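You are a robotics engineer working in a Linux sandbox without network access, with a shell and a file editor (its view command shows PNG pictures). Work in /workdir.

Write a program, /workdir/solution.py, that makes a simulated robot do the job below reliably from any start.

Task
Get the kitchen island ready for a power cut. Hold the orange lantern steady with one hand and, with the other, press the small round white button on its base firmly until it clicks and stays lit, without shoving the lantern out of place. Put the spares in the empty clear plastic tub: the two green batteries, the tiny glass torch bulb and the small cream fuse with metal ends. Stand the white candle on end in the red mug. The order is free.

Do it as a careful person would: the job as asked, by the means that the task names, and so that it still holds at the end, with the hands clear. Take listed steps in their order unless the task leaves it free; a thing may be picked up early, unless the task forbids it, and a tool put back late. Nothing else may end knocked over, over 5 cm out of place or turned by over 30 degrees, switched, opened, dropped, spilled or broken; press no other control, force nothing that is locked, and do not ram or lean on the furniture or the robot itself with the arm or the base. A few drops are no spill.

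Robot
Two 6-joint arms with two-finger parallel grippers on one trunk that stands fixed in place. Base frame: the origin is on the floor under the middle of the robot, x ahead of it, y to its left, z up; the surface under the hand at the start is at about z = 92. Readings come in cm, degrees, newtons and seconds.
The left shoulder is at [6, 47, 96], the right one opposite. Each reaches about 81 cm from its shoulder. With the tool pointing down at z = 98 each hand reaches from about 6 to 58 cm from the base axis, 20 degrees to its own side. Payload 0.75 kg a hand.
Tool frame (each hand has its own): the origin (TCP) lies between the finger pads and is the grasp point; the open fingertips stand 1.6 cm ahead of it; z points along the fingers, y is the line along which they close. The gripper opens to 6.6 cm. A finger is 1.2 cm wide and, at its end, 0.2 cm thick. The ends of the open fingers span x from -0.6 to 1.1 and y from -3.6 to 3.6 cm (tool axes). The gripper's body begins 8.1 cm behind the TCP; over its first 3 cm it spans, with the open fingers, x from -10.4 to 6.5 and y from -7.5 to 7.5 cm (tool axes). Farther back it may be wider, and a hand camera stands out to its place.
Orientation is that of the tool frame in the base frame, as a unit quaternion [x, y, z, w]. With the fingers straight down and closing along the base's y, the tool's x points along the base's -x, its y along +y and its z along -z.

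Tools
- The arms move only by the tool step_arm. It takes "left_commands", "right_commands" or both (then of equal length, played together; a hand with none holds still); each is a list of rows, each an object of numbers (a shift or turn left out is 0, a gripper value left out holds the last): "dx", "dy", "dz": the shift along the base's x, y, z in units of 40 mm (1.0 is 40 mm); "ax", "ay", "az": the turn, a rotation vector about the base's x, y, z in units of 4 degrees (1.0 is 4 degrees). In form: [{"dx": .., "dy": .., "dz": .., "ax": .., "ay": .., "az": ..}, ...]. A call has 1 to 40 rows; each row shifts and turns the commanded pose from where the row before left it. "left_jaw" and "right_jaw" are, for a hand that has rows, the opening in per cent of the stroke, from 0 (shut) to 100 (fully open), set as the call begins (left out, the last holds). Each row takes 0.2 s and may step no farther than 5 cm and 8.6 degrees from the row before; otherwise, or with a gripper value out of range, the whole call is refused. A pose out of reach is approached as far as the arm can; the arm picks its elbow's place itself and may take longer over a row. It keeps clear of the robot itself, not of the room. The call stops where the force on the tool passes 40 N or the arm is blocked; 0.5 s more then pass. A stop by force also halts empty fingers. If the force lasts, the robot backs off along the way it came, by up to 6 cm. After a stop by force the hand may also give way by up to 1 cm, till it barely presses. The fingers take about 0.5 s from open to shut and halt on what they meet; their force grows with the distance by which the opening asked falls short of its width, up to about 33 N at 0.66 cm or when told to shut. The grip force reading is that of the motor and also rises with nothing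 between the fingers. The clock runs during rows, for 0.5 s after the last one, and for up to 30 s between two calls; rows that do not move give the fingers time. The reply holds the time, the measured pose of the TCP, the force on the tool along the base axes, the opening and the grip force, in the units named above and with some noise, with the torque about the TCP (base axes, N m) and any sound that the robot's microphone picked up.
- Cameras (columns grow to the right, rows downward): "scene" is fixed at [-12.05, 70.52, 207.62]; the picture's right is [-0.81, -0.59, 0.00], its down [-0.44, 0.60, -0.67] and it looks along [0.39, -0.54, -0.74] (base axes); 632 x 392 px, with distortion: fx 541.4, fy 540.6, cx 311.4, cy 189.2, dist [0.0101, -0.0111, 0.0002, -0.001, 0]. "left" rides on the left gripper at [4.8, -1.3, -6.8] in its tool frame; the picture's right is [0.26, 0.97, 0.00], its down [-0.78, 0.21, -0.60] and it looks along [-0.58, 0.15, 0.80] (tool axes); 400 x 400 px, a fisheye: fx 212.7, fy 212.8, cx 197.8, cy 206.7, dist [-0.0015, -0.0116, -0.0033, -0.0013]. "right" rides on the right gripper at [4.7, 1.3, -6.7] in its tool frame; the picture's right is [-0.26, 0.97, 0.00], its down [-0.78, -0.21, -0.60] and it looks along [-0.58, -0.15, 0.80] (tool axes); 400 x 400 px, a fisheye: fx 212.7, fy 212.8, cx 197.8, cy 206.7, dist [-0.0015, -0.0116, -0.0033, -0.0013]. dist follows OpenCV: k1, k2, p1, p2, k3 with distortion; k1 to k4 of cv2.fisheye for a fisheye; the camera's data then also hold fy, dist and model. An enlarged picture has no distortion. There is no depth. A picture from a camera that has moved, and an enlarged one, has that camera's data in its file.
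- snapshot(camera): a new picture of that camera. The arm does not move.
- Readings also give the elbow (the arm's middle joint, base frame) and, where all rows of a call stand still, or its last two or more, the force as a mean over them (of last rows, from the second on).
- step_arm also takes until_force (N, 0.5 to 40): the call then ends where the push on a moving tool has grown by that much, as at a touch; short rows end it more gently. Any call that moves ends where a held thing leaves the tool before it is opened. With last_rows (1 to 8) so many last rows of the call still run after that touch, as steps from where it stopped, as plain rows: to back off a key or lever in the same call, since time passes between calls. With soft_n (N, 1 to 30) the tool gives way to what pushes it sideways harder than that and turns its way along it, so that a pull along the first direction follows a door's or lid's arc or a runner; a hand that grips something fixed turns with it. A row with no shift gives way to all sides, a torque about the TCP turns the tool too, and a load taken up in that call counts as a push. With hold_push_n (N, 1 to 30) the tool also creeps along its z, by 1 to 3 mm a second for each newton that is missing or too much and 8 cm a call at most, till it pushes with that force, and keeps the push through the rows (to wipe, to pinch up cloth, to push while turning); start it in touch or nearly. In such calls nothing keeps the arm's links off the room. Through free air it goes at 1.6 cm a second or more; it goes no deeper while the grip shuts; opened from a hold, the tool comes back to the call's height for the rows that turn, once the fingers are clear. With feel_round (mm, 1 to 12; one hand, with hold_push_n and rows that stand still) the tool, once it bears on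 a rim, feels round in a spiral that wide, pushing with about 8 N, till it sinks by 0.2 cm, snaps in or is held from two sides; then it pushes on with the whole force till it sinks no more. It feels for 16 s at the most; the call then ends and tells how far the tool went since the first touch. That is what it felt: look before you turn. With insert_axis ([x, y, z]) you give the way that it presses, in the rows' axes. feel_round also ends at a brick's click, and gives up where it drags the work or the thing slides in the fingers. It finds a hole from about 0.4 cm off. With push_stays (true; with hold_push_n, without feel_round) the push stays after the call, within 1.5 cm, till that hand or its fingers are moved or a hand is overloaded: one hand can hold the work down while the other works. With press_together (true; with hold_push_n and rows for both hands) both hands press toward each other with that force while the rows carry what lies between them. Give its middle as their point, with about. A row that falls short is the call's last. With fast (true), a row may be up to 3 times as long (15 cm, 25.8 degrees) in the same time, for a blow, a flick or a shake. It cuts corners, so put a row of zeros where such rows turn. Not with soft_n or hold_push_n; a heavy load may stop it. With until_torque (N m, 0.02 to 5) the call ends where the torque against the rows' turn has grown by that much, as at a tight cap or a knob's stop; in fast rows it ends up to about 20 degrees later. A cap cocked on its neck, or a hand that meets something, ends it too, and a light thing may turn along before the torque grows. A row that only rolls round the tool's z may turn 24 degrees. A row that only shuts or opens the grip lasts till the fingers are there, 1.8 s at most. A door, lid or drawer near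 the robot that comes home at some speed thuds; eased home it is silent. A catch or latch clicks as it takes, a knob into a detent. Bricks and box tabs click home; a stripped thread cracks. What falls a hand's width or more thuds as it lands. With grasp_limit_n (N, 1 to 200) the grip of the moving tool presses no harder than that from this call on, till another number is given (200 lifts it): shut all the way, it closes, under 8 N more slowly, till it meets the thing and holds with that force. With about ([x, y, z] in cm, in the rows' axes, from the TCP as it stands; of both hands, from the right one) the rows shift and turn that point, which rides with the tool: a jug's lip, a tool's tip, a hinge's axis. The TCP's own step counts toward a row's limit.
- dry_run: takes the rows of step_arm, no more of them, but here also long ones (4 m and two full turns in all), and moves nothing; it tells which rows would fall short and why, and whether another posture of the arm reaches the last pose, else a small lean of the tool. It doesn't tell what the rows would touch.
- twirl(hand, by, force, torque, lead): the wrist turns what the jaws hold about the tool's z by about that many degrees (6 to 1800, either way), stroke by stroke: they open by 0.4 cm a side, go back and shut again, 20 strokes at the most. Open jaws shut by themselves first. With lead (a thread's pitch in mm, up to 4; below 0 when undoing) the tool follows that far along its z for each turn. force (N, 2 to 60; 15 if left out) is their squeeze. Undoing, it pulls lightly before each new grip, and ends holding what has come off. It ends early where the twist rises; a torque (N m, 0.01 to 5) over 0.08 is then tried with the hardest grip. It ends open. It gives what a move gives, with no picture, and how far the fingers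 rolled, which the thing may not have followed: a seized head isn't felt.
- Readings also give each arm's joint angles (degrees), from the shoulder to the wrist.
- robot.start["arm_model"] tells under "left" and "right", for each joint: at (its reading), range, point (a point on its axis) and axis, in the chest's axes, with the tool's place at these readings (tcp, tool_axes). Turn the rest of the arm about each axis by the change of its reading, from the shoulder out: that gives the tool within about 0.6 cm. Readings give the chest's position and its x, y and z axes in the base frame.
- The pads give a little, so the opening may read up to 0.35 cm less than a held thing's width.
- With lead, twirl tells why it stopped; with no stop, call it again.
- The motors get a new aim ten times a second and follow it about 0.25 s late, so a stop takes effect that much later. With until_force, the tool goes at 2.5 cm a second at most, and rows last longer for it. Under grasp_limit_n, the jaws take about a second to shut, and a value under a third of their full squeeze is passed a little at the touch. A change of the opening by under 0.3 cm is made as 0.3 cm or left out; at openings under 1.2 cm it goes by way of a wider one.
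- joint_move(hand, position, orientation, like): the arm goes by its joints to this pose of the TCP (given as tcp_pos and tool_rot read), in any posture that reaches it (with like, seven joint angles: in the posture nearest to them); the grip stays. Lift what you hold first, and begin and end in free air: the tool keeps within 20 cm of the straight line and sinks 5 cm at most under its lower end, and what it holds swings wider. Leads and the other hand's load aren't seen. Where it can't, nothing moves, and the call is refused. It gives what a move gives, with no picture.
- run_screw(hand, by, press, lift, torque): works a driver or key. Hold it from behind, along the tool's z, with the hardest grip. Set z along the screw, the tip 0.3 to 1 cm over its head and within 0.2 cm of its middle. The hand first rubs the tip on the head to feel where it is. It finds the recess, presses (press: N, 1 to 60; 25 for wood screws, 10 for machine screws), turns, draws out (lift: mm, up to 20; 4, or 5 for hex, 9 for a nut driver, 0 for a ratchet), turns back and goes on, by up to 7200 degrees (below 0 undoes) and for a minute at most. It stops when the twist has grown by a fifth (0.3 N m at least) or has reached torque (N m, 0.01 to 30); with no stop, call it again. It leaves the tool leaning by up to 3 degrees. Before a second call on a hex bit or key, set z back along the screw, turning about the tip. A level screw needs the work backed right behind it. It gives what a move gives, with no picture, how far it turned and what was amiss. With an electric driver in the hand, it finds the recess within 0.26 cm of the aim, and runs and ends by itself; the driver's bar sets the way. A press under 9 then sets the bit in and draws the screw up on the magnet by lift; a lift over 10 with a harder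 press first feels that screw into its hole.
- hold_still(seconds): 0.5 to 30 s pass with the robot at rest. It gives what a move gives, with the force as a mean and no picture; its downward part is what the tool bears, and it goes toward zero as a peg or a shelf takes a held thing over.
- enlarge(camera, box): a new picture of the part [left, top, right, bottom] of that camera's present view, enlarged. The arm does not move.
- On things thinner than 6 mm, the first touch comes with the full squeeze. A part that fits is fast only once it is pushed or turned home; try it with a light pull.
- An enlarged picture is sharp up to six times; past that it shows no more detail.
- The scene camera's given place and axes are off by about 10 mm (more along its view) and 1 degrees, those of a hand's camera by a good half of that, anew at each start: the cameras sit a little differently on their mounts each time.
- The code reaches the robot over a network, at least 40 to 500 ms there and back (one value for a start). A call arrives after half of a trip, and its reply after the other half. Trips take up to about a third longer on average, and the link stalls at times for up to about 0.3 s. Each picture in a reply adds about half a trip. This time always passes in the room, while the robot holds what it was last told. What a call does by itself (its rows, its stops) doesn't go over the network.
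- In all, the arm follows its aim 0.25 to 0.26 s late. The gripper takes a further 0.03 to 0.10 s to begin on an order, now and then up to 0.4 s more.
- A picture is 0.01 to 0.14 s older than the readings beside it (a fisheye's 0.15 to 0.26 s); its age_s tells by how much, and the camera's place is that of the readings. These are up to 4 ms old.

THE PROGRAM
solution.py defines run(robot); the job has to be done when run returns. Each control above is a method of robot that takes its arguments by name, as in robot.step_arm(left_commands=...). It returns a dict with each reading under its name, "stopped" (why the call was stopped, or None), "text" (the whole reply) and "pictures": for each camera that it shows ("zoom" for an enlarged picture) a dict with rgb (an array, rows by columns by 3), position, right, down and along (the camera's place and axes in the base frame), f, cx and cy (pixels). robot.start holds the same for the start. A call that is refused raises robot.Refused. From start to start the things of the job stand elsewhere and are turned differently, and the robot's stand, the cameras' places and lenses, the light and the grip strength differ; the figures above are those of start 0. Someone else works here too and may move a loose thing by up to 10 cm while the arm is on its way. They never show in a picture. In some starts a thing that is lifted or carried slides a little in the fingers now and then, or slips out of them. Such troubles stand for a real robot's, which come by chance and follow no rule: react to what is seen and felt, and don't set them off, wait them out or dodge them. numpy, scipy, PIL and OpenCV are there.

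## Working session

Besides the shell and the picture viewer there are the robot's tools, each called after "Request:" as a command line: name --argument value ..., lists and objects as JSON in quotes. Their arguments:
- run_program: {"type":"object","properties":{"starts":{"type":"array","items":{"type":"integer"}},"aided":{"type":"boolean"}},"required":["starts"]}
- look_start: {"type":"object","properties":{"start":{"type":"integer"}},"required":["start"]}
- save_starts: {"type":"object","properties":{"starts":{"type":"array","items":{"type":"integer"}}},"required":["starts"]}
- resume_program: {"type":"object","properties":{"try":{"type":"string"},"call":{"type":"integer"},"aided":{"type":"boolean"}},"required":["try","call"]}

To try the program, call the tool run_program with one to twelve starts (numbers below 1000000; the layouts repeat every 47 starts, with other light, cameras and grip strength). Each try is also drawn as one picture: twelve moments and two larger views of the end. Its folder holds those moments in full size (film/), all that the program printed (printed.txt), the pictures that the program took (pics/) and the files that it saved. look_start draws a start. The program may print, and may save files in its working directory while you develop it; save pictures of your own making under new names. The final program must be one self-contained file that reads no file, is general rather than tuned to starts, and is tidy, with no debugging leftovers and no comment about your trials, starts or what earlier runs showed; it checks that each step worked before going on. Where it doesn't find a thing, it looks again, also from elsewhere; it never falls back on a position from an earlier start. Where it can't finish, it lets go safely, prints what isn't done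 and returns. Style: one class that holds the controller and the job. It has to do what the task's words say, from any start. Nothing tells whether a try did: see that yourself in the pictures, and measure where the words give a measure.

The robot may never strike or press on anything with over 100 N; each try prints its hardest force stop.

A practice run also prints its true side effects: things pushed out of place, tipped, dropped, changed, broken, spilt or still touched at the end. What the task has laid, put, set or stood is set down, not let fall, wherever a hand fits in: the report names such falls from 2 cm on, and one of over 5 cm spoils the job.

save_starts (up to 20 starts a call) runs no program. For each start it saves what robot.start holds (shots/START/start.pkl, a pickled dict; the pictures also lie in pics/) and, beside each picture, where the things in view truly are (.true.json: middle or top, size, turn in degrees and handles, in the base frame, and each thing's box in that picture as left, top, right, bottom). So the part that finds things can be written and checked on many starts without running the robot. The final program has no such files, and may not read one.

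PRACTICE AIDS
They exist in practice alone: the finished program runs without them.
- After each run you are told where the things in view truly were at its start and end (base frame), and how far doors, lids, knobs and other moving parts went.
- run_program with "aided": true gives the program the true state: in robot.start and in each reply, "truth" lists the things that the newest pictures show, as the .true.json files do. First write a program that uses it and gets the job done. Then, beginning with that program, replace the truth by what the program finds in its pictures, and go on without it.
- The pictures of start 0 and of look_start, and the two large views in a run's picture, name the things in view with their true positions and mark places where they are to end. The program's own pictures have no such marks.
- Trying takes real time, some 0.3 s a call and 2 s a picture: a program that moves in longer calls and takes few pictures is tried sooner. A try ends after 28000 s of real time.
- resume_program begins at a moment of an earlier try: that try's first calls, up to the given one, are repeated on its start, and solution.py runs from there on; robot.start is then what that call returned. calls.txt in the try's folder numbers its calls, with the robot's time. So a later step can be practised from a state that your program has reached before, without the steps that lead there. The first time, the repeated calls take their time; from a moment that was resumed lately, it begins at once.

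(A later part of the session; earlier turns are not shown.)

Request:
run_program --starts '[46,1001,2040,3008,4004,5005,7007,8008,9009,11011,12012,14014]' --aided false

```text
start 46: the program ran to its end; ended at 704 s after 318 calls; force stops 0; side effects: none; picture: runs/033_start46/film.png
truly, at the start (base frame, cm): wind-up lantern middle [52.3, -8.0, 105.4], turned 43.0 degrees; torch battery middle [44.2, 38.2, 95.0], turned -8.0 degrees; food tub middle [52.3, 9.5, 95.5], turned 2.0 degrees; torch battery middle [53.7, 39.9, 95.0], turned 18.0 degrees; torch bulb middle [50.9, 22.2, 92.6], turned -52.0 degrees; cartridge fuse middle [39.8, 8.3, 92.7], turned -8.0 degrees; household candle middle [40.3, -27.1, 93.0], turned -179.0 degrees; red mug middle [56.3, -34.4, 96.5], turned 163.0 degrees; lantern crank middle [58.8, -2.0, 95.5], turned to 0.0 degrees (shut 0.0, open 360.0)
truly, at the end (base frame, cm): wind-up lantern middle [52.5, -8.0, 105.4], turned 46.0 degrees; lantern switch middle [57.0, -12.4, 96.5], slid to -0.0 (shut 0.0, open 0.4); torch battery middle [55.6, 12.5, 95.4], turned 51.0 degrees; food tub middle [52.7, 10.0, 95.5], turned 1.0 degrees; torch battery middle [50.8, 11.1, 95.4], turned -30.0 degrees; cartridge fuse middle [56.2, 8.0, 93.1], turned 24.0 degrees; household candle middle [58.4, -35.0, 100.6], turned -134.0 degrees; red mug middle [56.3, -34.4, 96.5], turned 163.0 degrees
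truly, parts that move: lantern crank turns from 0 (shut) to 360 (open) degrees: 0 at the start, 0 to 0 on the way, 0 at the end; lantern switch slides from 0 (shut) to 4 (open) mm: -0 at the start, -0 to 4 on the way, -0 at the end; island bowl cupboard right drawer slides from 0 (shut) to 300 (open) mm: 0 at the start, 0 to 0 on the way, 0 at the end; island gadget cupboard right drawer slides from 0 (shut) to 300 (open) mm: 0 at the start, 0 to 0 on the way, 0 at the end; island gadget cupboard left drawer slides from 0 (shut) to 300 (open) mm: 0 at the start, 0 to 0 on the way, 0 at the end
The job is done.

start 1001: the program ran to its end; ended at 695 s after 345 calls; force stops 2, the hardest at 40 N; side effects: none; picture: runs/033_start1001/film.png
truly, at the start (base frame, cm): wind-up lantern middle [58.0, -26.7, 105.4], turned 176.0 degrees; lantern switch middle [58.5, -20.4, 96.5], slid to -0.0 (shut 0.0, open 0.4); torch battery middle [49.9, 19.1, 95.0], turned 27.0 degrees; food tub middle [46.5, -9.9, 95.5], turned -105.0 degrees; torch battery middle [46.4, 26.1, 95.0], turned -146.0 degrees; torch bulb middle [38.8, 0.4, 92.6], turned 2.0 degrees; cartridge fuse middle [44.9, 10.8, 92.7], turned -89.0 degrees; household candle middle [35.1, -44.7, 93.0], turned 150.0 degrees; red mug middle [51.9, -56.6, 96.5], turned -94.0 degrees; sugar cane stick middle [59.2, 38.0, 93.4], turned -176.0 degrees; sugar cane stick middle [62.8, 38.0, 93.4], turned -4.0 degrees; juice glass middle [65.0, 60.0, 96.8], turned 90.0 degrees
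truly, at the end (base frame, cm): wind-up lantern middle [58.5, -26.4, 105.4], turned 176.0 degrees; lantern switch middle [59.0, -20.1, 96.5], slid to -0.0 (shut 0.0, open 0.4); torch battery middle [45.8, -11.0, 95.4], turned -36.0 degrees; food tub middle [45.1, -9.6, 95.5], turned -108.0 degrees; torch battery middle [41.4, -9.9, 95.4], turned 143.0 degrees; torch bulb middle [43.2, -5.1, 92.9], turned 149.0 degrees; cartridge fuse middle [45.4, -6.6, 93.1], turned -65.0 degrees; household candle middle [52.6, -55.9, 100.6], turned -142.0 degrees; red mug middle [51.9, -56.6, 96.5], turned -94.0 degrees; lantern crank middle [49.7, -25.8, 95.5], turned to -0.2 degrees (shut 0.0, open 360.0); sugar cane stick middle [59.2, 38.0, 93.4], turned -176.0 degrees; juice glass middle [62.0, -38.0, 96.8], turned 90.0 degrees
truly, parts that move: lantern switch slides from 0 (shut) to 4 (open) mm: -0 at the start, -0 to 4 on the way, -0 at the end; lantern crank turns from 0 (shut) to 360 (open) degrees: 0 at the start, -0.2 to 0 on the way, -0.2 at the end; island bowl cupboard left drawer slides from 0 (shut) to 300 (open) mm: 0 at the start, 0 to 0 on the way, 0 at the end; cane mill crank turns from 0 (shut) to 360 (open) degrees: -0 at the start, -0 to -0 on the way, -0 at the end; island bowl cupboard right drawer slides from 0 (shut) to 300 (open) mm: 0 at the start, 0 to 0 on the way, 0 at the end; island gadget cupboard right drawer slides from 0 (shut) to 300 (open) mm: 0 at the start, 0 to 0 on the way, 0 at the end; citrus press lever turns from 0 (shut) to 80 (open) degrees: -0 at the start, -0 to -0 on the way, -0 at the end; island gadget cupboard left drawer slides from 0 (shut) to 300 (open) mm: 0 at the start, 0 to 0 on the way, 0 at the end
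Setback: the right arm was stopped: stopped in row 33 (right hand): the held thing left the tool; the commanded pose is now the measured one.
Setback: the lantern has slipped out of the right hand.
Setback: something is in the right hand's way.
Setback: the right arm was stopped: stopped in row 2 (right hand): the force on the tool passed its limit at 40 N (the readings are from after the stop); the commanded pose is now the measured one.
Setback: the right arm was stopped: stopped in row 5 (right hand): the force on the tool passed its limit at 40 N (the readings are from after the stop); the commanded pose is now the measured one.
The job is done.

start 2040: the program ran to its end; ended at 757 s after 348 calls; force stops 0; side effects: none; picture: runs/033_start2040/film.png
truly, at the start (base frame, cm): wind-up lantern middle [54.1, -10.4, 105.4], turned 58.0 degrees; lantern switch middle [59.5, -13.7, 96.5], slid to -0.0 (shut 0.0, open 0.4); torch battery middle [48.1, 27.5, 95.0], turned -143.0 degrees; food tub middle [53.7, 7.3, 95.5], turned 81.0 degrees; torch battery middle [57.8, 18.6, 95.0], turned 18.0 degrees; torch bulb middle [43.3, -11.4, 92.6], turned 27.0 degrees; cartridge fuse middle [44.7, 10.3, 92.7], turned -177.0 degrees; household candle middle [37.9, -33.0, 93.0], turned 176.0 degrees; red mug middle [54.9, -26.8, 96.5], turned -103.0 degrees; lantern crank middle [58.8, -2.8, 95.5], turned to 0.0 degrees (shut 0.0, open 360.0); sugar cane stick middle [64.2, 43.0, 93.4], turned -175.0 degrees
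truly, at the end (base frame, cm): wind-up lantern middle [54.2, -10.4, 105.4], turned 58.0 degrees; lantern switch middle [59.6, -13.7, 96.5], slid to -0.0 (shut 0.0, open 0.4); torch battery middle [56.2, 8.0, 95.4], turned -163.0 degrees; food tub middle [53.6, 7.5, 95.5], turned 81.0 degrees; torch battery middle [51.9, 9.3, 95.4], turned 13.0 degrees; torch bulb middle [55.5, 5.0, 92.9], turned -112.0 degrees; cartridge fuse middle [53.4, 4.4, 93.1], turned -111.0 degrees; household candle middle [55.4, -24.8, 100.6], turned -96.0 degrees; red mug middle [54.9, -26.8, 96.5], turned -103.0 degrees
truly, parts that move: lantern switch slides from 0 (shut) to 4 (open) mm: -0 at the start, -0 to 4 on the way, -0 at the end; lantern crank turns from 0 (shut) to 360 (open) degrees: 0 at the start, 0 to 0.6 on the way, 0.5 at the end; island bowl cupboard left drawer slides from 0 (shut) to 300 (open) mm: 0 at the start, 0 to 0 on the way, 0 at the end; cane mill crank turns from 0 (shut) to 360 (open) degrees: -0 at the start, -0 to -0 on the way, -0 at the end; island bowl cupboard right drawer slides from 0 (shut) to 300 (open) mm: 0 at the start, 0 to 0 on the way, 0 at the end; island gadget cupboard left drawer slides from 0 (shut) to 300 (open) mm: 0 at the start, 0 to 0 on the way, 0 at the end; island gadget cupboard right drawer slides from 0 (shut) to 300 (open) mm: 0 at the start, 0 to 0 on the way, 0 at the end
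The job is done.

start 3008: the program ran to its end; ended at 607 s after 265 calls; force stops 0; side effects: none; picture: runs/033_start3008/film.png
truly, at the start (base frame, cm): wind-up lantern middle [50.4, -5.7, 105.4], turned 166.0 degrees; lantern switch middle [52.0, 0.5, 96.5], slid to -0.0 (shut 0.0, open 0.4); torch battery middle [40.3, 36.5, 95.0], turned -170.0 degrees; food tub middle [48.6, 16.7, 95.5], turned -78.0 degrees; torch battery middle [50.4, 39.7, 95.0], turned 106.0 degrees; torch bulb middle [44.0, 27.0, 92.6], turned -65.0 degrees; cartridge fuse middle [33.8, 26.2, 92.7], turned 15.0 degrees; household candle middle [34.2, -14.4, 93.0], turned -152.0 degrees; red mug middle [41.3, -32.7, 96.5], turned -53.0 degrees; lantern crank middle [41.8, -3.5, 95.5], turned to 0.0 degrees (shut 0.0, open 360.0); island gadget cupboard right drawer middle [46.8, -51.7, 76.8], slid to 0.0 (shut 0.0, open 30.0); fried plantain piece middle [67.6, -38.4, 93.9], turned 90.0 degrees
truly, at the end (base frame, cm): wind-up lantern middle [50.3, -6.3, 105.4], turned 162.0 degrees; lantern switch middle [52.2, -0.2, 96.5], slid to -0.0 (shut 0.0, open 0.4); torch battery middle [50.1, 19.4, 95.4], turned 160.0 degrees; food tub middle [48.8, 16.1, 95.5], turned -78.0 degrees; torch battery middle [47.1, 15.4, 95.4], turned 17.0 degrees; torch bulb middle [48.1, 12.2, 93.0], turned -37.0 degrees; cartridge fuse middle [51.4, 13.9, 93.1], turned -26.0 degrees; household candle middle [40.8, -32.1, 100.6], turned -141.0 degrees; red mug middle [41.3, -32.7, 96.5], turned -53.0 degrees
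truly, parts that move: lantern switch slides from 0 (shut) to 4 (open) mm: -0 at the start, -0 to 4 on the way, -0 at the end; lantern crank turns from 0 (shut) to 360 (open) degrees: 0 at the start, -0.4 to 0 on the way, -0.4 at the end; island gadget cupboard right drawer slides from 0 (shut) to 300 (open) mm: 0 at the start, 0 to 0 on the way, 0 at the end; island gadget cupboard left drawer slides from 0 (shut) to 300 (open) mm: 0 at the start, 0 to 0 on the way, 0 at the end; citrus press lever turns from 0 (shut) to 80 (open) degrees: -0 at the start, -0 to -0 on the way, -0 at the end
The job is done.

start 4004: the program ran to its end; ended at 434 s after 233 calls; force stops 0; side effects: none; picture: runs/033_start4004/film.png
truly, at the start (base frame, cm): wind-up lantern middle [57.8, -8.6, 105.4], turned 4.0 degrees; lantern switch middle [58.2, -14.9, 96.5], slid to -0.0 (shut 0.0, open 0.4); torch battery middle [56.4, 30.4, 95.0], turned 172.0 degrees; food tub middle [62.9, 18.5, 95.5], turned -1.0 degrees; torch battery middle [52.5, 42.9, 95.0], turned -72.0 degrees; torch bulb middle [52.1, 25.0, 92.6], turned 25.0 degrees; cartridge fuse middle [42.5, 34.1, 92.7], turned 49.0 degrees; household candle middle [46.7, -6.8, 93.0], turned -177.0 degrees; red mug middle [44.4, -31.7, 96.5], turned -165.0 degrees
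truly, at the end (base frame, cm): wind-up lantern middle [57.8, -8.5, 105.4], turned 3.0 degrees; lantern switch middle [58.1, -14.8, 96.5], slid to -0.0 (shut 0.0, open 0.4); torch battery middle [63.0, 15.6, 95.4], turned 158.0 degrees; food tub middle [62.4, 18.3, 95.5], turned -1.0 degrees; torch battery middle [59.6, 20.6, 95.4], turned -150.0 degrees; torch bulb middle [66.1, 16.7, 93.0], turned -69.0 degrees; cartridge fuse middle [63.8, 18.5, 93.1], turned 83.0 degrees; household candle middle [47.1, -31.6, 100.6], turned -129.0 degrees; red mug middle [44.4, -31.7, 96.5], turned -165.0 degrees
truly, parts that move: lantern switch slides from 0 (shut) to 4 (open) mm: -0 at the start, -0 to 4 on the way, -0 at the end; lantern crank turns from 0 (shut) to 360 (open) degrees: 0 at the start, -0.1 to 0 on the way, -0.1 at the end; island gadget cupboard right drawer slides from 0 (shut) to 300 (open) mm: 0 at the start, 0 to 0 on the way, 0 at the end; island gadget cupboard left drawer slides from 0 (shut) to 300 (open) mm: 0 at the start, 0 to 0 on the way, 0 at the end; island bowl cupboard right drawer slides from 0 (shut) to 300 (open) mm: 0 at the start, 0 to 0 on the way, 0 at the end
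The job is done.

start 5005: the program ran to its end; ended at 418 s after 223 calls; force stops 0; side effects: none; picture: runs/033_start5005/film.png
truly, at the start (base frame, cm): wind-up lantern middle [49.7, -10.5, 105.4], turned -1.0 degrees; lantern switch middle [49.6, -16.8, 96.5], slid to -0.0 (shut 0.0, open 0.4); torch battery middle [39.6, 26.6, 95.0], turned -117.0 degrees; food tub middle [52.7, 4.2, 95.5], turned 166.0 degrees; torch battery middle [52.4, 27.4, 95.0], turned 9.0 degrees; torch bulb middle [36.3, -1.6, 92.6], turned 175.0 degrees; cartridge fuse middle [55.8, 20.7, 92.7], turned -83.0 degrees; household candle middle [50.0, -27.5, 93.0], turned 91.0 degrees; red mug middle [46.4, -37.8, 96.5], turned 41.0 degrees; lantern crank middle [58.6, -10.6, 95.5], turned to 0.0 degrees (shut 0.0, open 360.0); sugar cane stick middle [64.2, 53.0, 93.4], turned -176.0 degrees
truly, at the end (base frame, cm): wind-up lantern middle [49.6, -10.6, 105.4], turned 0.0 degrees; lantern switch middle [49.6, -16.9, 96.5], slid to -0.0 (shut 0.0, open 0.4); food tub middle [52.9, 4.3, 95.5], turned 165.0 degrees; household candle middle [45.3, -39.4, 100.6], turned -109.0 degrees; red mug middle [46.4, -37.8, 96.5], turned 40.0 degrees
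truly, parts that move: lantern switch slides from 0 (shut) to 4 (open) mm: -0 at the start, -0 to 4 on the way, -0 at the end; lantern crank turns from 0 (shut) to 360 (open) degrees: 0 at the start, 0 to 0 on the way, -0 at the end; island bowl cupboard right drawer slides from 0 (shut) to 300 (open) mm: 0 at the start, 0 to 0 on the way, 0 at the end; island gadget cupboard left drawer slides from 0 (shut) to 300 (open) mm: 0 at the start, 0 to 0 on the way, 0 at the end; island gadget cupboard right drawer slides from 0 (shut) to 300 (open) mm: 0 at the start, 0 to 0 on the way, 0 at the end
The job is done.

start 7007: the program ran to its end; ended at 674 s after 297 calls; force stops 0; side effects: none; picture: runs/033_start7007/film.png
truly, at the start (base frame, cm): wind-up lantern middle [48.1, -21.1, 105.4], turned 67.0 degrees; lantern switch middle [53.9, -23.6, 96.5], slid to -0.0 (shut 0.0, open 0.4); torch battery middle [36.6, 23.7, 95.0], turned -20.0 degrees; food tub middle [52.3, 9.0, 95.5], turned 0.0 degrees; torch battery middle [44.9, 37.2, 95.0], turned -37.0 degrees; torch bulb middle [33.9, -2.1, 92.6], turned -145.0 degrees; cartridge fuse middle [32.9, 11.6, 92.7], turned -102.0 degrees; household candle middle [33.6, -20.3, 93.0], turned 157.0 degrees; red mug middle [43.8, -39.0, 96.5], turned 107.0 degrees; sugar cane stick middle [59.2, 48.0, 93.4], turned -176.0 degrees; sugar cane stick middle [62.8, 48.0, 93.4], turned -4.0 degrees; juice glass middle [62.0, 30.0, 96.8], turned 90.0 degrees; juice glass middle [62.0, -28.0, 96.8], turned 90.0 degrees; sugar cane stick middle [66.8, 48.0, 93.4], turned -4.0 degrees; fried plantain piece middle [67.6, -48.4, 93.9], turned 90.0 degrees; fried plantain piece middle [67.6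, -43.6, 93.9], turned 90.0 degrees
truly, at the end (base frame, cm): wind-up lantern middle [47.9, -20.7, 105.4], turned 69.0 degrees; lantern switch middle [53.9, -23.0, 96.5], slid to -0.0 (shut 0.0, open 0.4); torch battery middle [54.0, 10.3, 95.4], turned -30.0 degrees; food tub middle [51.7, 8.9, 95.5], turned -1.0 degrees; torch battery middle [49.5, 10.1, 95.4], turned -82.0 degrees; household candle middle [44.3, -40.6, 100.6], turned -129.0 degrees; red mug middle [43.8, -39.0, 96.5], turned 107.0 degrees; sugar cane stick middle [59.2, 48.0, 93.4], turned -176.0 degrees
truly, parts that move: lantern switch slides from 0 (shut) to 4 (open) mm: -0 at the start, -0 to 4 on the way, -0 at the end; island gadget cupboard right drawer slides from 0 (shut) to 300 (open) mm: 0 at the start, 0 to 0 on the way, 0 at the end; island bowl cupboard left drawer slides from 0 (shut) to 300 (open) mm: 0 at the start, 0 to 0 on the way, 0 at the end; cane mill crank turns from 0 (shut) to 360 (open) degrees: -0 at the start, -0 to -0 on the way, -0 at the end; lantern crank turns from 0 (shut) to 360 (open) degrees: 0 at the start, 0 to 0 on the way, 0 at the end; island bowl cupboard right drawer slides from 0 (shut) to 300 (open) mm: 0 at the start, 0 to 0 on the way, 0 at the end; island gadget cupboard left drawer slides from 0 (shut) to 300 (open) mm: 0 at the start, 0 to 0 on the way, 0 at the end; citrus press lever turns from 0 (shut) to 80 (open) degrees: -0 at the start, -0 to -0 on the way, -0 at the end
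The job is done.

start 8008: the program ran to its end; ended at 547 s after 282 calls; force stops 0; side effects: none; picture: runs/033_start8008/film.png
truly, at the start (base frame, cm): wind-up lantern middle [55.2, -17.1, 105.4], turned -110.0 degrees; lantern switch middle [49.2, -14.9, 96.5], slid to -0.0 (shut 0.0, open 0.4); torch battery middle [43.8, 28.9, 95.0], turned 62.0 degrees; food tub middle [56.5, 10.2, 95.5], turned -80.0 degrees; torch battery middle [48.6, 21.5, 95.0], turned -150.0 degrees; torch bulb middle [37.6, -7.4, 92.6], turned 53.0 degrees; cartridge fuse middle [37.1, 20.6, 92.7], turned -131.0 degrees; household candle middle [50.9, -32.8, 93.1], turned -75.0 degrees; red mug middle [52.8, -46.4, 96.5], turned 40.0 degrees; sugar cane stick middle [64.2, 43.0, 93.4], turned -176.0 degrees; sugar cane stick middle [67.8, 43.0, 93.4], turned -4.0 degrees; juice glass middle [67.0, -33.0, 96.8], turned 90.0 degrees
truly, at the end (base frame, cm): wind-up lantern middle [55.3, -17.1, 105.4], turned -110.0 degrees; lantern switch middle [49.3, -14.9, 96.5], slid to -0.0 (shut 0.0, open 0.4); torch battery middle [59.0, 8.7, 95.1], turned 65.0 degrees; food tub middle [56.7, 9.8, 95.5], turned -82.0 degrees; torch battery middle [54.2, 10.6, 95.4], turned 156.0 degrees; household candle middle [51.2, -47.6, 100.6], turned 13.0 degrees; red mug middle [52.8, -46.4, 96.5], turned 40.0 degrees; lantern crank middle [52.2, -25.4, 95.5], turned to 0.1 degrees (shut 0.0, open 360.0)
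truly, parts that move: lantern switch slides from 0 (shut) to 4 (open) mm: -0 at the start, -0 to 4 on the way, -0 at the end; lantern crank turns from 0 (shut) to 360 (open) degrees: 0.1 at the start, 0.1 to 0.1 on the way, 0.1 at the end; island bowl cupboard left drawer slides from 0 (shut) to 300 (open) mm: 0 at the start, 0 to 0 on the way, 0 at the end; cane mill crank turns from 0 (shut) to 360 (open) degrees: -0 at the start, -0 to -0 on the way, -0 at the end; island bowl cupboard right drawer slides from 0 (shut) to 300 (open) mm: 0 at the start, 0 to 0 on the way, 0 at the end; island gadget cupboard left drawer slides from 0 (shut) to 300 (open) mm: 0 at the start, 0 to 0 on the way, 0 at the end; island gadget cupboard right drawer slides from 0 (shut) to 300 (open) mm: 0 at the start, 0 to 0 on the way, 0 at the end; citrus press lever turns from 0 (shut) to 80 (open) degrees: -0 at the start, -0 to -0 on the way, -0 at the end
Setback: the left arm was stopped: stopped in row 5 (left hand): the held thing left the tool; the commanded pose is now the measured one.
Setback: the battery has slipped out of the left hand.
Setback: the lying battery does not show where it was.
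Setback: the battery has to be gripped anew.
The job is done.

start 9009: the program ran to its end; ended at 472 s after 238 calls; force stops 0; side effects: none; picture: runs/033_start9009/film.png
truly, at the start (base frame, cm): wind-up lantern middle [47.6, -2.1, 105.4], turned 24.0 degrees; lantern switch middle [50.2, -7.9, 96.5], slid to -0.0 (shut 0.0, open 0.4); torch battery middle [36.3, 18.9, 95.0], turned 4.0 degrees; food tub middle [55.9, 15.7, 95.5], turned 32.0 degrees; torch battery middle [52.5, 44.1, 95.0], turned -65.0 degrees; torch bulb middle [36.8, 4.2, 92.6], turned -47.0 degrees; cartridge fuse middle [37.0, 12.7, 92.7], turned 135.0 degrees; household candle middle [36.9, -17.2, 93.0], turned -3.0 degrees; red mug middle [49.3, -34.3, 96.5], turned -69.0 degrees; lantern crank middle [55.7, 1.5, 95.5], turned to 0.0 degrees (shut 0.0, open 360.0)
truly, at the end (base frame, cm): wind-up lantern middle [47.6, -2.1, 105.4], turned 24.0 degrees; lantern switch middle [50.2, -7.9, 96.5], slid to -0.0 (shut 0.0, open 0.4); torch battery middle [56.1, 13.5, 95.4], turned 54.0 degrees; food tub middle [55.9, 15.7, 95.5], turned 32.0 degrees; torch battery middle [54.0, 16.9, 95.4], turned -83.0 degrees; cartridge fuse middle [57.5, 18.4, 93.1], turned 51.0 degrees; household candle middle [48.6, -32.5, 100.6], turned -152.0 degrees; red mug middle [49.3, -34.3, 96.5], turned -69.0 degrees
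truly, parts that move: lantern switch slides from 0 (shut) to 4 (open) mm: -0 at the start, -0 to 4 on the way, -0 at the end; lantern crank turns from 0 (shut) to 360 (open) degrees: 0 at the start, 0 to 0 on the way, -0 at the end; island gadget cupboard right drawer slides from 0 (shut) to 300 (open) mm: 0 at the start, 0 to 0 on the way, 0 at the end; island gadget cupboard left drawer slides from 0 (shut) to 300 (open) mm: 0 at the start, 0 to 0 on the way, 0 at the end; island bowl cupboard right drawer slides from 0 (shut) to 300 (open) mm: 0 at the start, 0 to 0 on the way, 0 at the end
Setback: the right arm has no clear way.
Setback: the right arm has no clear way.
The job is done.

start 11011: the program ran to its end; ended at 479 s after 247 calls; force stops 0; side effects: none; picture: runs/033_start11011/film.png
truly, at the start (base frame, cm): wind-up lantern middle [49.5, -10.9, 105.4], turned -70.0 degrees; lantern switch middle [43.5, -13.0, 96.5], slid to -0.0 (shut 0.0, open 0.4); torch battery middle [37.6, 32.5, 95.0], turned -79.0 degrees; food tub middle [51.7, 20.5, 95.5], turned -87.0 degrees; torch battery middle [42.8, 38.4, 95.0], turned -156.0 degrees; torch bulb middle [34.9, 4.7, 92.6], turned 41.0 degrees; cartridge fuse middle [33.2, 24.8, 92.7], turned 88.0 degrees; household candle middle [33.9, -15.1, 93.0], turned -14.0 degrees; red mug middle [41.0, -34.0, 96.5], turned -57.0 degrees; island gadget cupboard right drawer middle [46.8, -51.7, 76.8], slid to 0.0 (shut 0.0, open 30.0); fried plantain piece middle [67.6, -38.4, 93.9], turned 90.0 degrees; juice glass middle [63.0, 5.0, 96.8], turned 90.0 degrees
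truly, at the end (base frame, cm): wind-up lantern middle [49.7, -10.8, 105.4], turned -72.0 degrees; lantern switch middle [43.6, -12.8, 96.5], slid to -0.0 (shut 0.0, open 0.4); torch battery middle [50.8, 19.0, 95.4], turned -149.0 degrees; food tub middle [51.7, 20.4, 95.5], turned -87.0 degrees; torch battery middle [54.1, 22.0, 95.4], turned 146.0 degrees; cartridge fuse middle [49.6, 16.5, 93.1], turned -101.0 degrees; household candle middle [57.5, -32.5, 93.1], turned -163.0 degrees; red mug middle [41.0, -34.0, 96.5], turned -58.0 degrees; juice glass middle [62.0, 40.0, 96.8], turned 90.0 degrees
truly, parts that move: lantern switch slides from 0 (shut) to 4 (open) mm: -0 at the start, -0 to 4 on the way, -0 at the end; island gadget cupboard right drawer slides from 0 (shut) to 300 (open) mm: 0 at the start, 0 to 0 on the way, 0 at the end; lantern crank turns from 0 (shut) to 360 (open) degrees: 0 at the start, 0 to 0.1 on the way, 0.1 at the end; island gadget cupboard left drawer slides from 0 (shut) to 300 (open) mm: 0 at the start, 0 to 0 on the way, 0 at the end; island bowl cupboard right drawer slides from 0 (shut) to 300 (open) mm: 0 at the start, 0 to 0 on the way, 0 at the end
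Setback: the battery has slipped out of the left hand.
The job is done.

start 12012: the program ran to its end; ended at 561 s after 270 calls; force stops 0; side effects: none; picture: runs/033_start12012/film.png
truly, at the start (base frame, cm): wind-up lantern middle [53.0, -18.4, 105.4], turned 172.0 degrees; lantern switch middle [53.9, -12.1, 96.5], slid to -0.0 (shut 0.0, open 0.4); torch battery middle [43.8, 28.9, 95.0], turned -108.0 degrees; food tub middle [53.2, 3.9, 95.5], turned 101.0 degrees; torch battery middle [58.4, 31.1, 95.0], turned 34.0 degrees; torch bulb middle [40.3, 4.1, 92.6], turned -173.0 degrees; cartridge fuse middle [37.9, 11.7, 92.7], turned 164.0 degrees; household candle middle [39.9, -34.9, 93.0], turned -37.0 degrees; red mug middle [56.4, -33.7, 96.5], turned 106.0 degrees; lantern crank middle [44.2, -17.1, 95.5], turned to 0.0 degrees (shut 0.0, open 360.0); sugar cane stick middle [64.2, 43.0, 93.4], turned -176.0 degrees; sugar cane stick middle [67.8, 43.0, 93.4], turned -4.0 degrees; juice glass middle [67.0, -33.0, 96.8], turned 90.0 degrees
truly, at the end (base frame, cm): wind-up lantern middle [52.9, -18.9, 105.4], turned 171.0 degrees; lantern switch middle [53.9, -12.6, 96.5], slid to -0.0 (shut 0.0, open 0.4); torch battery middle [53.3, 0.5, 95.4], turned -107.0 degrees; food tub middle [53.2, 3.9, 95.5], turned 101.0 degrees; torch battery middle [52.4, 4.5, 95.4], turned -18.0 degrees; torch bulb middle [56.5, 1.5, 93.0], turned -152.0 degrees; cartridge fuse middle [56.2, 5.3, 93.1], turned -137.0 degrees; household candle middle [57.3, -35.4, 100.6], turned -25.0 degrees; red mug middle [56.4, -33.7, 96.5], turned 105.0 degrees; lantern crank middle [44.1, -17.6, 95.5], turned to 0.0 degrees (shut 0.0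, open 360.0)
truly, parts that move: lantern switch slides from 0 (shut) to 4 (open) mm: -0 at the start, -0 to 4 on the way, -0 at the end; lantern crank turns from 0 (shut) to 360 (open) degrees: 0 at the start, 0 to 0 on the way, 0 at the end; island bowl cupboard left drawer slides from 0 (shut) to 300 (open) mm: 0 at the start, 0 to 0 on the way, 0 at the end; island bowl cupboard right drawer slides from 0 (shut) to 300 (open) mm: 0 at the start, 0 to 0 on the way, 0 at the end; island gadget cupboard left drawer slides from 0 (shut) to 300 (open) mm: 0 at the start, 0 to 0 on the way, 0 at the end; island gadget cupboard right drawer slides from 0 (shut) to 300 (open) mm: 0 at the start, 0 to 0 on the way, 0 at the end
Setback: the tub does not show where it was.
Setback: the left arm has no clear way.
Setback: the left arm has no clear way.
The job is done.

start 14014: the program ran to its end; ended at 576 s after 337 calls; force stops 0; side effects: none; picture: runs/033_start14014/film.png
truly, at the start (base frame, cm): wind-up lantern middle [54.9, -1.0, 105.4], turned 3.0 degrees; lantern switch middle [55.2, -7.3, 96.5], slid to -0.0 (shut 0.0, open 0.4); torch battery middle [49.9, 42.7, 95.0], turned -66.0 degrees; food tub middle [50.8, 26.7, 95.5], turned 107.0 degrees; torch battery middle [64.7, 34.6, 95.0], turned -62.0 degrees; torch bulb middle [41.1, 14.8, 92.6], turned 75.0 degrees; cartridge fuse middle [51.5, 15.4, 92.7], turned 1.0 degrees; household candle middle [49.5, -25.9, 93.0], turned 16.0 degrees; red mug middle [61.8, -34.1, 96.5], turned 53.0 degrees
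truly, at the end (base frame, cm): wind-up lantern middle [54.8, -1.1, 105.4], turned 4.0 degrees; lantern switch middle [55.2, -7.4, 96.5], slid to -0.0 (shut 0.0, open 0.4); torch battery middle [50.4, 24.3, 95.4], turned -15.0 degrees; food tub middle [50.8, 26.7, 95.5], turned 107.0 degrees; torch battery middle [48.4, 28.3, 94.1], turned 75.0 degrees; household candle middle [60.2, -35.2, 100.6], turned -10.0 degrees; red mug middle [61.8, -34.1, 96.5], turned 53.0 degrees
truly, parts that move: lantern switch slides from 0 (shut) to 4 (open) mm: -0 at the start, -0 to 4 on the way, -0 at the end; island bowl cupboard right drawer slides from 0 (shut) to 300 (open) mm: 0 at the start, 0 to 0 on the way, 0 at the end; lantern crank turns from 0 (shut) to 360 (open) degrees: 0 at the start, 0 to 0 on the way, 0 at the end; island gadget cupboard right drawer slides from 0 (shut) to 300 (open) mm: 0 at the start, 0 to 0 on the way, 0 at the end; island gadget cupboard left drawer slides from 0 (shut) to 300 (open) mm: 0 at the start, 0 to 0 on the way, 0 at the end
Setback: no bulb is to be seen.
Setback: the battery does not show where it was.
Setback: the battery has slipped out of the left hand.
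The job is done.
```

View /workdir/runs/033_start11011/film.png

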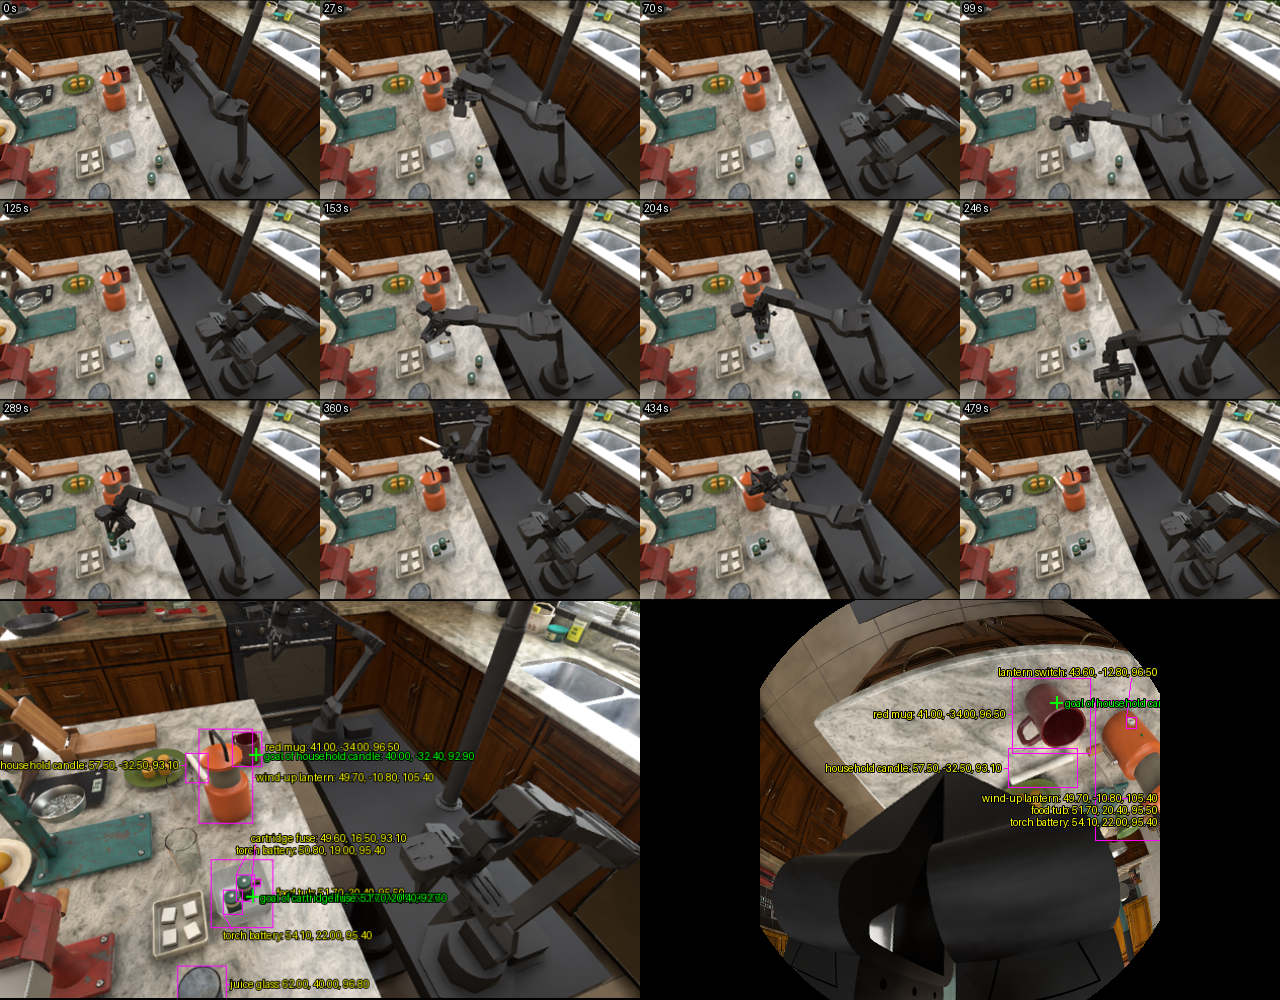

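```bash
cd /workdir && md5sum solution.py && ls runs/033_start11011 runs/033_start11011/film && cat runs/033_start11011/printed.txt && tail -70 runs/033_start11011/calls.txt | cut -c1-170; ls runs/033_start11011/pics | grep png | tail -30 | tr '\n' ' '; wc -l src/*.py; cat dev/pp.py
```

```text
10e6f986a9f7e6a7ec217181994a6116  solution.py
runs/033_start11011:
calls.txt
film
film.png
pics
printed.txt
solution.py

runs/033_start11011/film:
00_0s.png
01_27s.png
02_70s.png
03_99s.png
04_125s.png
05_153s.png
06_204s.png
07_246s.png
08_289s.png
09_360s.png
10_434s.png
11_479s.png
Setback: the battery has slipped out of the left hand.
The job is done.
178 339.1 s snapshot
179 341.2 s step_arm
180 341.4 s snapshot
181 343.5 s step_arm
182 344.7 s step_arm
183 346.2 s step_arm
184 347.9 s step_arm
185 349.7 s step_arm
186 359.5 s step_arm
187 359.8 s snapshot
188 360.1 s enlarge
189 361.5 s step_arm
190 363.2 s step_arm
191 364.9 s step_arm
192 366.3 s step_arm
193 367.4 s step_arm
194 368.5 s step_arm
195 369.7 s step_arm
196 370.8 s step_arm
197 372.5 s step_arm
198 374.3 s step_arm
199 376.0 s step_arm
200 377.7 s step_arm
201 383.7 s step_arm
202 383.9 s snapshot
203 387.9 s step_arm
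204 388.1 s enlarge
205 390.6 s hold_still
206 390.8 s snapshot
207 391.3 s enlarge
208 395.2 s enlarge
209 400.6 s step_arm
210 401.9 s step_arm
211 408.2 s step_arm
212 408.5 s enlarge
213 409.2 s snapshot
214 411.2 s step_arm
215 412.7 s step_arm
216 414.4 s step_arm
217 423.4 s step_arm
218 425.1 s step_arm
219 426.8 s step_arm
220 428.6 s step_arm
221 428.8 s snapshot
222 430.5 s step_arm
223 430.7 s snapshot
224 432.0 s step_arm
225 433.3 s step_arm
226 434.4 s step_arm
227 436.2 s step_arm
228 437.9 s step_arm
229 439.6 s step_arm
230 441.4 s step_arm
231 443.1 s step_arm
232 444.8 s step_arm
233 446.6 s step_arm
234 448.3 s step_arm
235 450.0 s step_arm
236 451.4 s step_arm
237 453.1 s step_arm
238 454.6 s step_arm
239 456.4 s step_arm
240 458.1 s step_arm
241 459.8 s hold_still
242 466.4 s step_arm
243 475.1 s step_arm
244 475.3 s snapshot
245 475.8 s enlarge
246 478.1 s hold_still
247 478.3 s snapshot
157_scene.png 159_left.png 161_zoom.png 163_left.png 167_left.png 175_left.png 176_zoom.png 194_left.png 196_zoom.png 198_scene.png 200_right.png 201_zoom.png 203_right.png 204_zoom.png 208_right.png 210_right.png 218_right.png 219_zoom.png 234_right.png 236_zoom.png 238_scene.png 239_zoom.png 240_zoom.png 244_zoom.png 245_left.png 254_right.png 256_right.png 279_scene.png 280_zoom.png 282_scene.png     42 src/00_head.py
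   246 src/10_geom.py
   259 src/20_views.py
   128 src/30_things.py
   219 src/35_find.py
   291 src/40_ctrl.py
   208 src/50_see.py
   147 src/60_track.py
   235 src/70_carry.py
   235 src/80_lantern.py
    50 src/90_main.py
     4 src/99_run.py
  2064 total
import sys,glob,numpy as np,cv2
ims=[]
for a in sys.argv[1:]:
    if '_' in a: run=a; continue
    f=glob.glob(f'/workdir/runs/{run}/pics/{int(a):03d}_*.png')[0]; p=cv2.imread(f); s=400/max(p.shape[:2]); p=cv2.resize(p,None,fx=s,fy=s,interpolation=cv2.INTER_AREA)
    q=np.zeros((400,400,3),np.uint8); q[:p.shape[0],:p.shape[1]]=p[:400,:400]; ims.append(cv2.putText(q,run[-2:]+':'+a,(2,16),0,0.6,(0,255,0),2))
c=min(4,len(ims))
while len(ims)%c: ims.append(np.zeros((400,400,3),np.uint8))
cv2.imwrite('/tmp/a.png',np.vstack([np.hstack(ims[i:i+c]) for i in range(0,len(ims),c)]))
```

```bash
cd /workdir && python3 dev/pp.py 033_start11011 200 201 203 204 208 210 218 219 234 236 238 239 && cat src/70_carry.py src/90_main.py
```

```text
    # -- picking and placing

    def tub_places(self, kind, tub, facings):
        """Random poses for a spare in the tub, what each costs and the way up from it.

        The less room a pose leaves for batteries that are yet to come, the more it costs.
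        """
        small, solids, count = kind in SMALL, self.standing()[1:], len(facings)
        drop = 0.35 * small + 3.5 * self.random.random(count) ** 3
        facings = facings @ turn(small * self.random.normal(0, 10, (count, 3)))
        centres, radii = thing_spheres(kind)
        centres = centres @ np.swapaxes(facings, 1, 2)
        lowest = (centres[..., 2] - radii).min(1) if small else 0
        origins = on(tub, np.c_[self.random.uniform(-4, 4, (count, 2)), TUB_FLOOR + drop - lowest])
        room, below = (room_for(kind, origins - fall * UP, facings, solids) for fall in (0, drop[:, None]))
        costs = (1.3 if small else 2) * drop + 3 * (drop > 1.6) + 4 * np.exp(-np.maximum(below, -0.8) / 0.5)
        costs[drop - lowest > 3.9] = np.inf
        if not any(thing.kind.endswith("battery") for thing in self.contents("tub")):
            spots = on(tub, plane_grid([-3.2, -3.2], (9, 9), TUB_FLOOR - TOP, 0.8).reshape(-1, 3))
            spots = spots[room_for("battery", spots, np.eye(3), solids) > 0.3]
            apart = np.min([length((origins + centre)[:, None, :2] - spots[:, :2])
                            for centre in centres.swapaxes(0, 1)], axis=0)
            left = ramp(apart - radii[0] - GRIPS["battery"][0] / 2, 0.3, 1.3).sum(1)
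            costs += 15 * (1 - left / (len(spots) + 1)) if small else 12 * np.exp(-left / 4)
        return origins, facings, np.where(room > 0.25, costs, np.inf), (TUB_HEIGHT + 2.5 - drop[:, None]) * UP

    def mug_places(self, kind, mug, facings):
        """Poses for the candle on its foot in the mug, what each costs and the way up from it."""
        facings = facings @ about(1, -90)
        origins = mug.centre + MUG_FLOOR * UP - facings @ SHAPES[kind][0][0]
        return origins, facings, np.zeros(len(facings)), np.tile(10.5 * UP, (len(facings), 1))

    def worktop_places(self, kind, worktop, facings):
        """Random poses on the free worktop, what each costs and the way up from it."""
        origins = self.random.uniform([self.edge + 8, -45, TOP], [self.edge + 22, 45, TOP], (len(facings), 3))
        room = room_for(kind, origins, facings, self.standing() + [lambda p: p[..., 0] - self.edge + 1])
        costs = 6 * np.exp(-np.abs(room) / 3) + np.maximum(length(origins - worktop.centre) - 45, 0) / 2
        return origins, facings, np.where(room > 2, costs, np.inf), np.tile(7 * UP, (len(facings), 1))

    def rate_grasps(self, arm, thing, solids, strength=0.0, count=4000, lifting=True):
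        """The possible ones of some random grasps, in the thing's own frame, with their ways in and their costs."""
        tcp, tool, cost = grasps(thing.kind, self.random, count, lifting)
        back, facing = 7 * unit(UP - tool[:, 2, 1, None] * tool[..., 1] - tool[..., 2]), about(2, thing.yaw)
        way, reach = self.reach_costs(arm, on(thing, tcp), facing @ tool, back @ facing.T, strength)
        cost = self.with_gaps(arm, way, cost + reach, solids, GRIPS[thing.kind][1], most=max(1500, count // 3))
        options = SimpleNamespace(tcp=tcp, tool=tool, back=back, way=way.swapaxes(0, 1), cost=cost)
        return among(options, np.isfinite(cost))

    def plan_place(self, arm, thing, grasp, target, count=40000):
        """The cheapest way to set a thing down with one of some grasps: in the tub, in the mug or on the worktop."""
        if not len(grasp.cost):
            return None
        grasp = among(grasp, np.arange(count) % len(grasp.cost))
        places = {"tub": self.tub_places, "mug": self.mug_places, "worktop": self.worktop_places}[target.kind]
        outstretched = bearing(target.centre - arm.shoulder) - bearing(grasp.tool[..., 2])
        facings = about(2, self.random.normal(outstretched, self.random.choice([25, 140], count)))
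        origin, facing, cost, back = places(thing.kind, target, facings)
        for tried in arm.held.tried if arm.held else ():
            cost += 6 * np.exp(-(length(origin - tried) / 2.5) ** 2)
        tcp, tool = origin + np.einsum("nij,nj->ni", facing, grasp.tcp), facing @ grasp.tool
        way, reach = self.reach_costs(arm, tcp, tool, back)
        cost = self.with_gaps(arm, way, grasp.cost + cost + reach + effort(grasp.way[:, -1], way[-1]),
                              self.solids(arm, [thing]), GRIPS[thing.kind][0] + 1, most=count // 5)
        best = cost.argmin()
        return SimpleNamespace(arm=arm, grasp=among(grasp, best), origin=origin[best], tcp=tcp[best], tool=tool[best],
                               back=back[best], posture=way[-1, best], cost=cost[best])

    def approach(self, arm, thing, grasp):
        """Opens the fingers for a thing and brings them to where the way in to a grasp begins."""
        self.park(self.other(arm))
        if abs(self.width(arm) - GRIPS[thing.kind][1]) > 0.3:
            self.set_jaw(arm, GRIPS[thing.kind][1])
        self.travel(arm, grasp.way[-1])

    def close_in(self, arm, thing, grasp, short=0.0):
        """Moves along the way in to a grasp, up to a share of it short of its end."""
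        tool = about(2, thing.yaw) @ grasp.tool
        arm.way_out = on(thing, grasp.tcp + grasp.back), tool
        self.glide(arm, on(thing, grasp.tcp + short * grasp.back), tool, 0.4 if short else 0.2)

    def grip(self, arm, thing, grasp):
        """Shuts the fingers on a thing. It is a setback if they do not come to its width."""
        width, opening, force = GRIPS[thing.kind]
        if not -0.5 < self.set_jaw(arm, 0, force) - width < 0.4:
            self.set_jaw(arm, opening)
            raise Setback(f"the grip on the {thing.kind} failed")
        arm.held = SimpleNamespace(thing=thing, grasp=grasp, width=arm.opening, posture=self.joints(arm),
                                   spheres=np.zeros((0, 4)), tried=[])

    def check_grip(self, arm):
        """It is a setback if the fingers have lost what they held."""
        if arm.held and self.width(arm) < 0.55 * arm.held.width:
            thing, arm.held = arm.held.thing, None
            self.set_jaw(arm, GRIPS[thing.kind][1])
            if thing.kind == "lantern":
                self.bear(arm, np.zeros(3), self.joints(arm))
            else:
                thing.centre, self.let_go = at_height(self.pose(arm)[0], 0), thing
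                self.forget(thing)
            raise Setback(f"the {thing.kind} has slipped out of the {arm.name} hand")

    def lower(self, arm, tcp, tool, beyond):
        """Lowers a load to a pose, or some cm beyond it, until it is felt to rest. Gives its height above the pose."""
        self.glide(arm, tcp + 0.9 * UP, tool, within=0.25)
        (here, tool), lag = self.pose(arm), 0
        while lag < 0.3 and here[2] > tcp[2] - beyond + 0.1:
            goal = here - min(0.45, here[2] - tcp[2] + beyond) * UP
            self.drive(arm, self.line(arm, self.joints(arm), goal, tool), pace=0.5)
            here, tool = self.pose(arm)
            lag = max(lag + here[2] - goal[2] - 0.1, 0)
        self.check_grip(arm)
        return here[2] - tcp[2]

    def release(self, arm, opening):
        """Lets go of the held thing where it is, and notes its pose."""
        (tcp, tool), thing, grasp = self.pose(arm), arm.held.thing, arm.held.grasp
        facing = tool @ grasp.tool.T
        thing.centre, thing.yaw = at_height(tcp - facing @ grasp.tcp, 0), bearing(facing[:, 0])
        self.set_jaw(arm, opening)
        arm.held, self.things = None, self.besides([thing]) + [thing]

    def put(self, arm, target):
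        """Sets the held thing down at a target, and tells whether there was a way to."""
        thing, grasp, tried = arm.held.thing, among(arm.held.grasp, None), arm.held.tried
        grasp.way, inside = self.joints(arm)[None, None], target.kind != "worktop"
        place = cheapest([self.plan_place(arm, thing, grasp, target)])
        if place is None or inside and len(tried) > 2:
            return False
        self.travel(arm, place.posture)
        view, planned = self.snap(arm), target.centre
        if inside:
            self.confirm(target, [view, self.overview(target)])
        tcp = place.tcp + target.centre - planned
        self.check_grip(arm)
        self.glide(arm, tcp + place.back, place.tool, within=0.7)
        arm.way_out = tcp + place.back, place.tool
        tried.append(place.origin)
        height = self.lower(arm, tcp, place.tool, beyond={"candle": 0.9, "battery": 0.2}.get(thing.kind, 0))
        if height > 0.8 and len(tried) == 1:
            raise Setback(f"the {thing.kind} comes to rest too high")
        self.release(arm, STROKE if target.kind == "mug" else GRIPS[thing.kind][0] + 1)
        if inside:
            thing.home, self.let_go = True, thing
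        if target.kind == "mug":
            thing.kind, thing.centre = "standing candle", target.centre
        self.withdraw(arm)
        return True

    def pick(self, thing, targets):
        """Takes a thing up so that it can be set down at the first possible one of some targets."""
        if thing.kind == "candle":
            self.find_wick(thing)
        for target in targets:
            for count in (4000, 40000):
                options = ((arm, self.rate_grasps(arm, thing, self.solids(arm), count=count)) for arm in self.arms)
                plan = cheapest(self.plan_place(arm, thing, grasp, target) for arm, grasp in options)
                if plan:
                    return self.take(plan.arm, thing, plan.grasp)
        raise Setback(f"no hand can take the {thing.kind}")

    def take(self, arm, thing, grasp):
        """Closes in on a thing, checking its place on the way, grips it and lifts it."""
        self.approach(arm, thing, grasp)
        for short in (0.45, 0):
            self.confirm(thing, [self.snap(arm)])
            self.close_in(arm, thing, grasp, short)
        self.grip(arm, thing, grasp)
        centres, radii = thing_spheres(thing.kind)
        arm.held.spheres, self.things = np.c_[(centres - grasp.tcp) @ grasp.tool, radii], self.besides([thing])
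        self.withdraw(arm)
        self.check_grip(arm)
        return arm

    def deliver(self, kind, container, count=1):
        """Sees to it that a container holds count things of a kind.

        A thing goes by way of the worktop if it needs another grip or the other arm.
        """
        container = self.obtain(container)
        self.check_delivery(container)
        self.find_obstacles()
        while sum(thing.kind.endswith(kind) for thing in self.contents(container.kind)) < count:
            nearby = worktop_before(min(self.arms, key=lambda arm: length(arm.shoulder - container.centre)))
            laden = next((arm for arm in self.arms if arm.held), None)
            arm = laden or self.pick(self.obtain(kind), [container, nearby])
            if not self.put(arm, container):
                self.put(arm, nearby)
                raise Setback(f"the {kind} has to be gripped anew")
            self.check_delivery(container)

    def look_into(self, container):
        """Views of a container from a hand above it and from the scene camera. Corrects its pose by them."""
        arm = min(self.arms, key=lambda arm: length(self.pose(arm)[0] - container.centre))
        above = self.look_at(arm, container.centre + 4 * UP, 18, slant=20,
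                             without=[container] + self.contents(container.kind))
        self.park(arm)
        views = [view for view in (above, self.overview(container)) if view]
        self.confirm(container, views)
        return views

    def shows_inside(self, thing, container, views):
        """Whether views show a thing in a container. Notes where it has come to rest."""
        found = self.sight("standing candle" if container.kind == "mug" else thing.kind, views, container.centre,
                           reach=4.8 if container.kind == "tub" else 2.8, without=[thing, container])
        if found:
            thing.kind, thing.centre, thing.yaw = found.kind, found.centre, found.yaw
        return bool(found)

    def check_delivery(self, container):
        """Looks for the thing that last left a hand, if that was at a container.

        One that slipped has to show inside. One that was set down inside may be hidden, but must not show outside.
        """
        thing = self.let_go
        if thing and length(thing.centre - container.centre) < 12:
            views = self.look_into(container)
            self.let_go = None
            if self.shows_inside(thing, container, views):
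                thing.home, self.things = True, self.besides([thing]) + [thing]
            elif thing.home:
                stray = self.sight(thing.kind.split()[-1], views, container.centre)
                if stray and stray.score > 1.2 * ENOUGH[stray.kind]:
                    self.things = self.besides([thing]) + [stray]
                    raise Setback(f"the {stray.kind} lies beside the {container.kind}")
            for other in self.contents(container.kind):
                if other is not thing:
                    self.shows_inside(other, container, views)
        self.let_go = None

    def unload(self):
        """Sets down on the worktop whatever the hands still hold."""
        for arm in self.arms:
            if arm.held and not self.put(arm, worktop_before(arm)):
                raise Setback(f"there is no room for the {arm.held.thing.kind}")

    # -- the job as a whole

    def recover(self):
        """Brings the hands clear of the things and the empty ones to rest, and looks for things that have moved."""
        self.call("hold_still", seconds=1.0)
        for arm in sorted(self.arms, key=lambda arm: arm.held is not None):
            self.check_grip(arm)
            if self.holds_lantern(arm):
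                self.let_go_of_handle(arm)
            self.withdraw(arm)
        for arm in self.arms:
            self.park(arm)
        self.review()

    def attempt(self, step, *arguments, tries=7):
        """Carries out a step, afresh after each setback, and tells whether it worked."""
        for _ in range(tries):
            try:
                if self.things:
                    self.recover()
                step(*arguments)
                return True
            except Exception as trouble:
                self.report(trouble)
        return False

    def report(self, trouble):
        print(f"Setback: {trouble}.")

    def run(self):
        """Does the whole job, comes back once to the steps that failed, and prints what is not done."""
        steps = {"put the fuse in the tub": (self.deliver, "fuse", "tub"),
                 "put the bulb in the tub": (self.deliver, "bulb", "tub"),
                 "put one battery in the tub": (self.deliver, "battery", "tub"),
                 "put the other battery in the tub": (self.deliver, "battery", "tub", 2),
                 "stand the candle in the mug": (self.deliver, "candle", "mug"),
                 "light the lantern": (self.light_lantern,)}
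        undone = list(steps)
        if self.attempt(self.survey, tries=3):
            for name in 2 * undone:
                if name in undone and self.attempt(*steps[name]):
                    undone.remove(name)
                elif name in undone and not self.attempt(self.unload):
                    break
            if not self.attempt(self.restore_lantern, tries=12):
                undone.append("put the lantern back as it stood")
            if not self.attempt(self.unload, tries=12):
                undone.append("clear the hands")
        print("Not done: " + "; ".join(undone) + "." if undone else "The job is done.")
```

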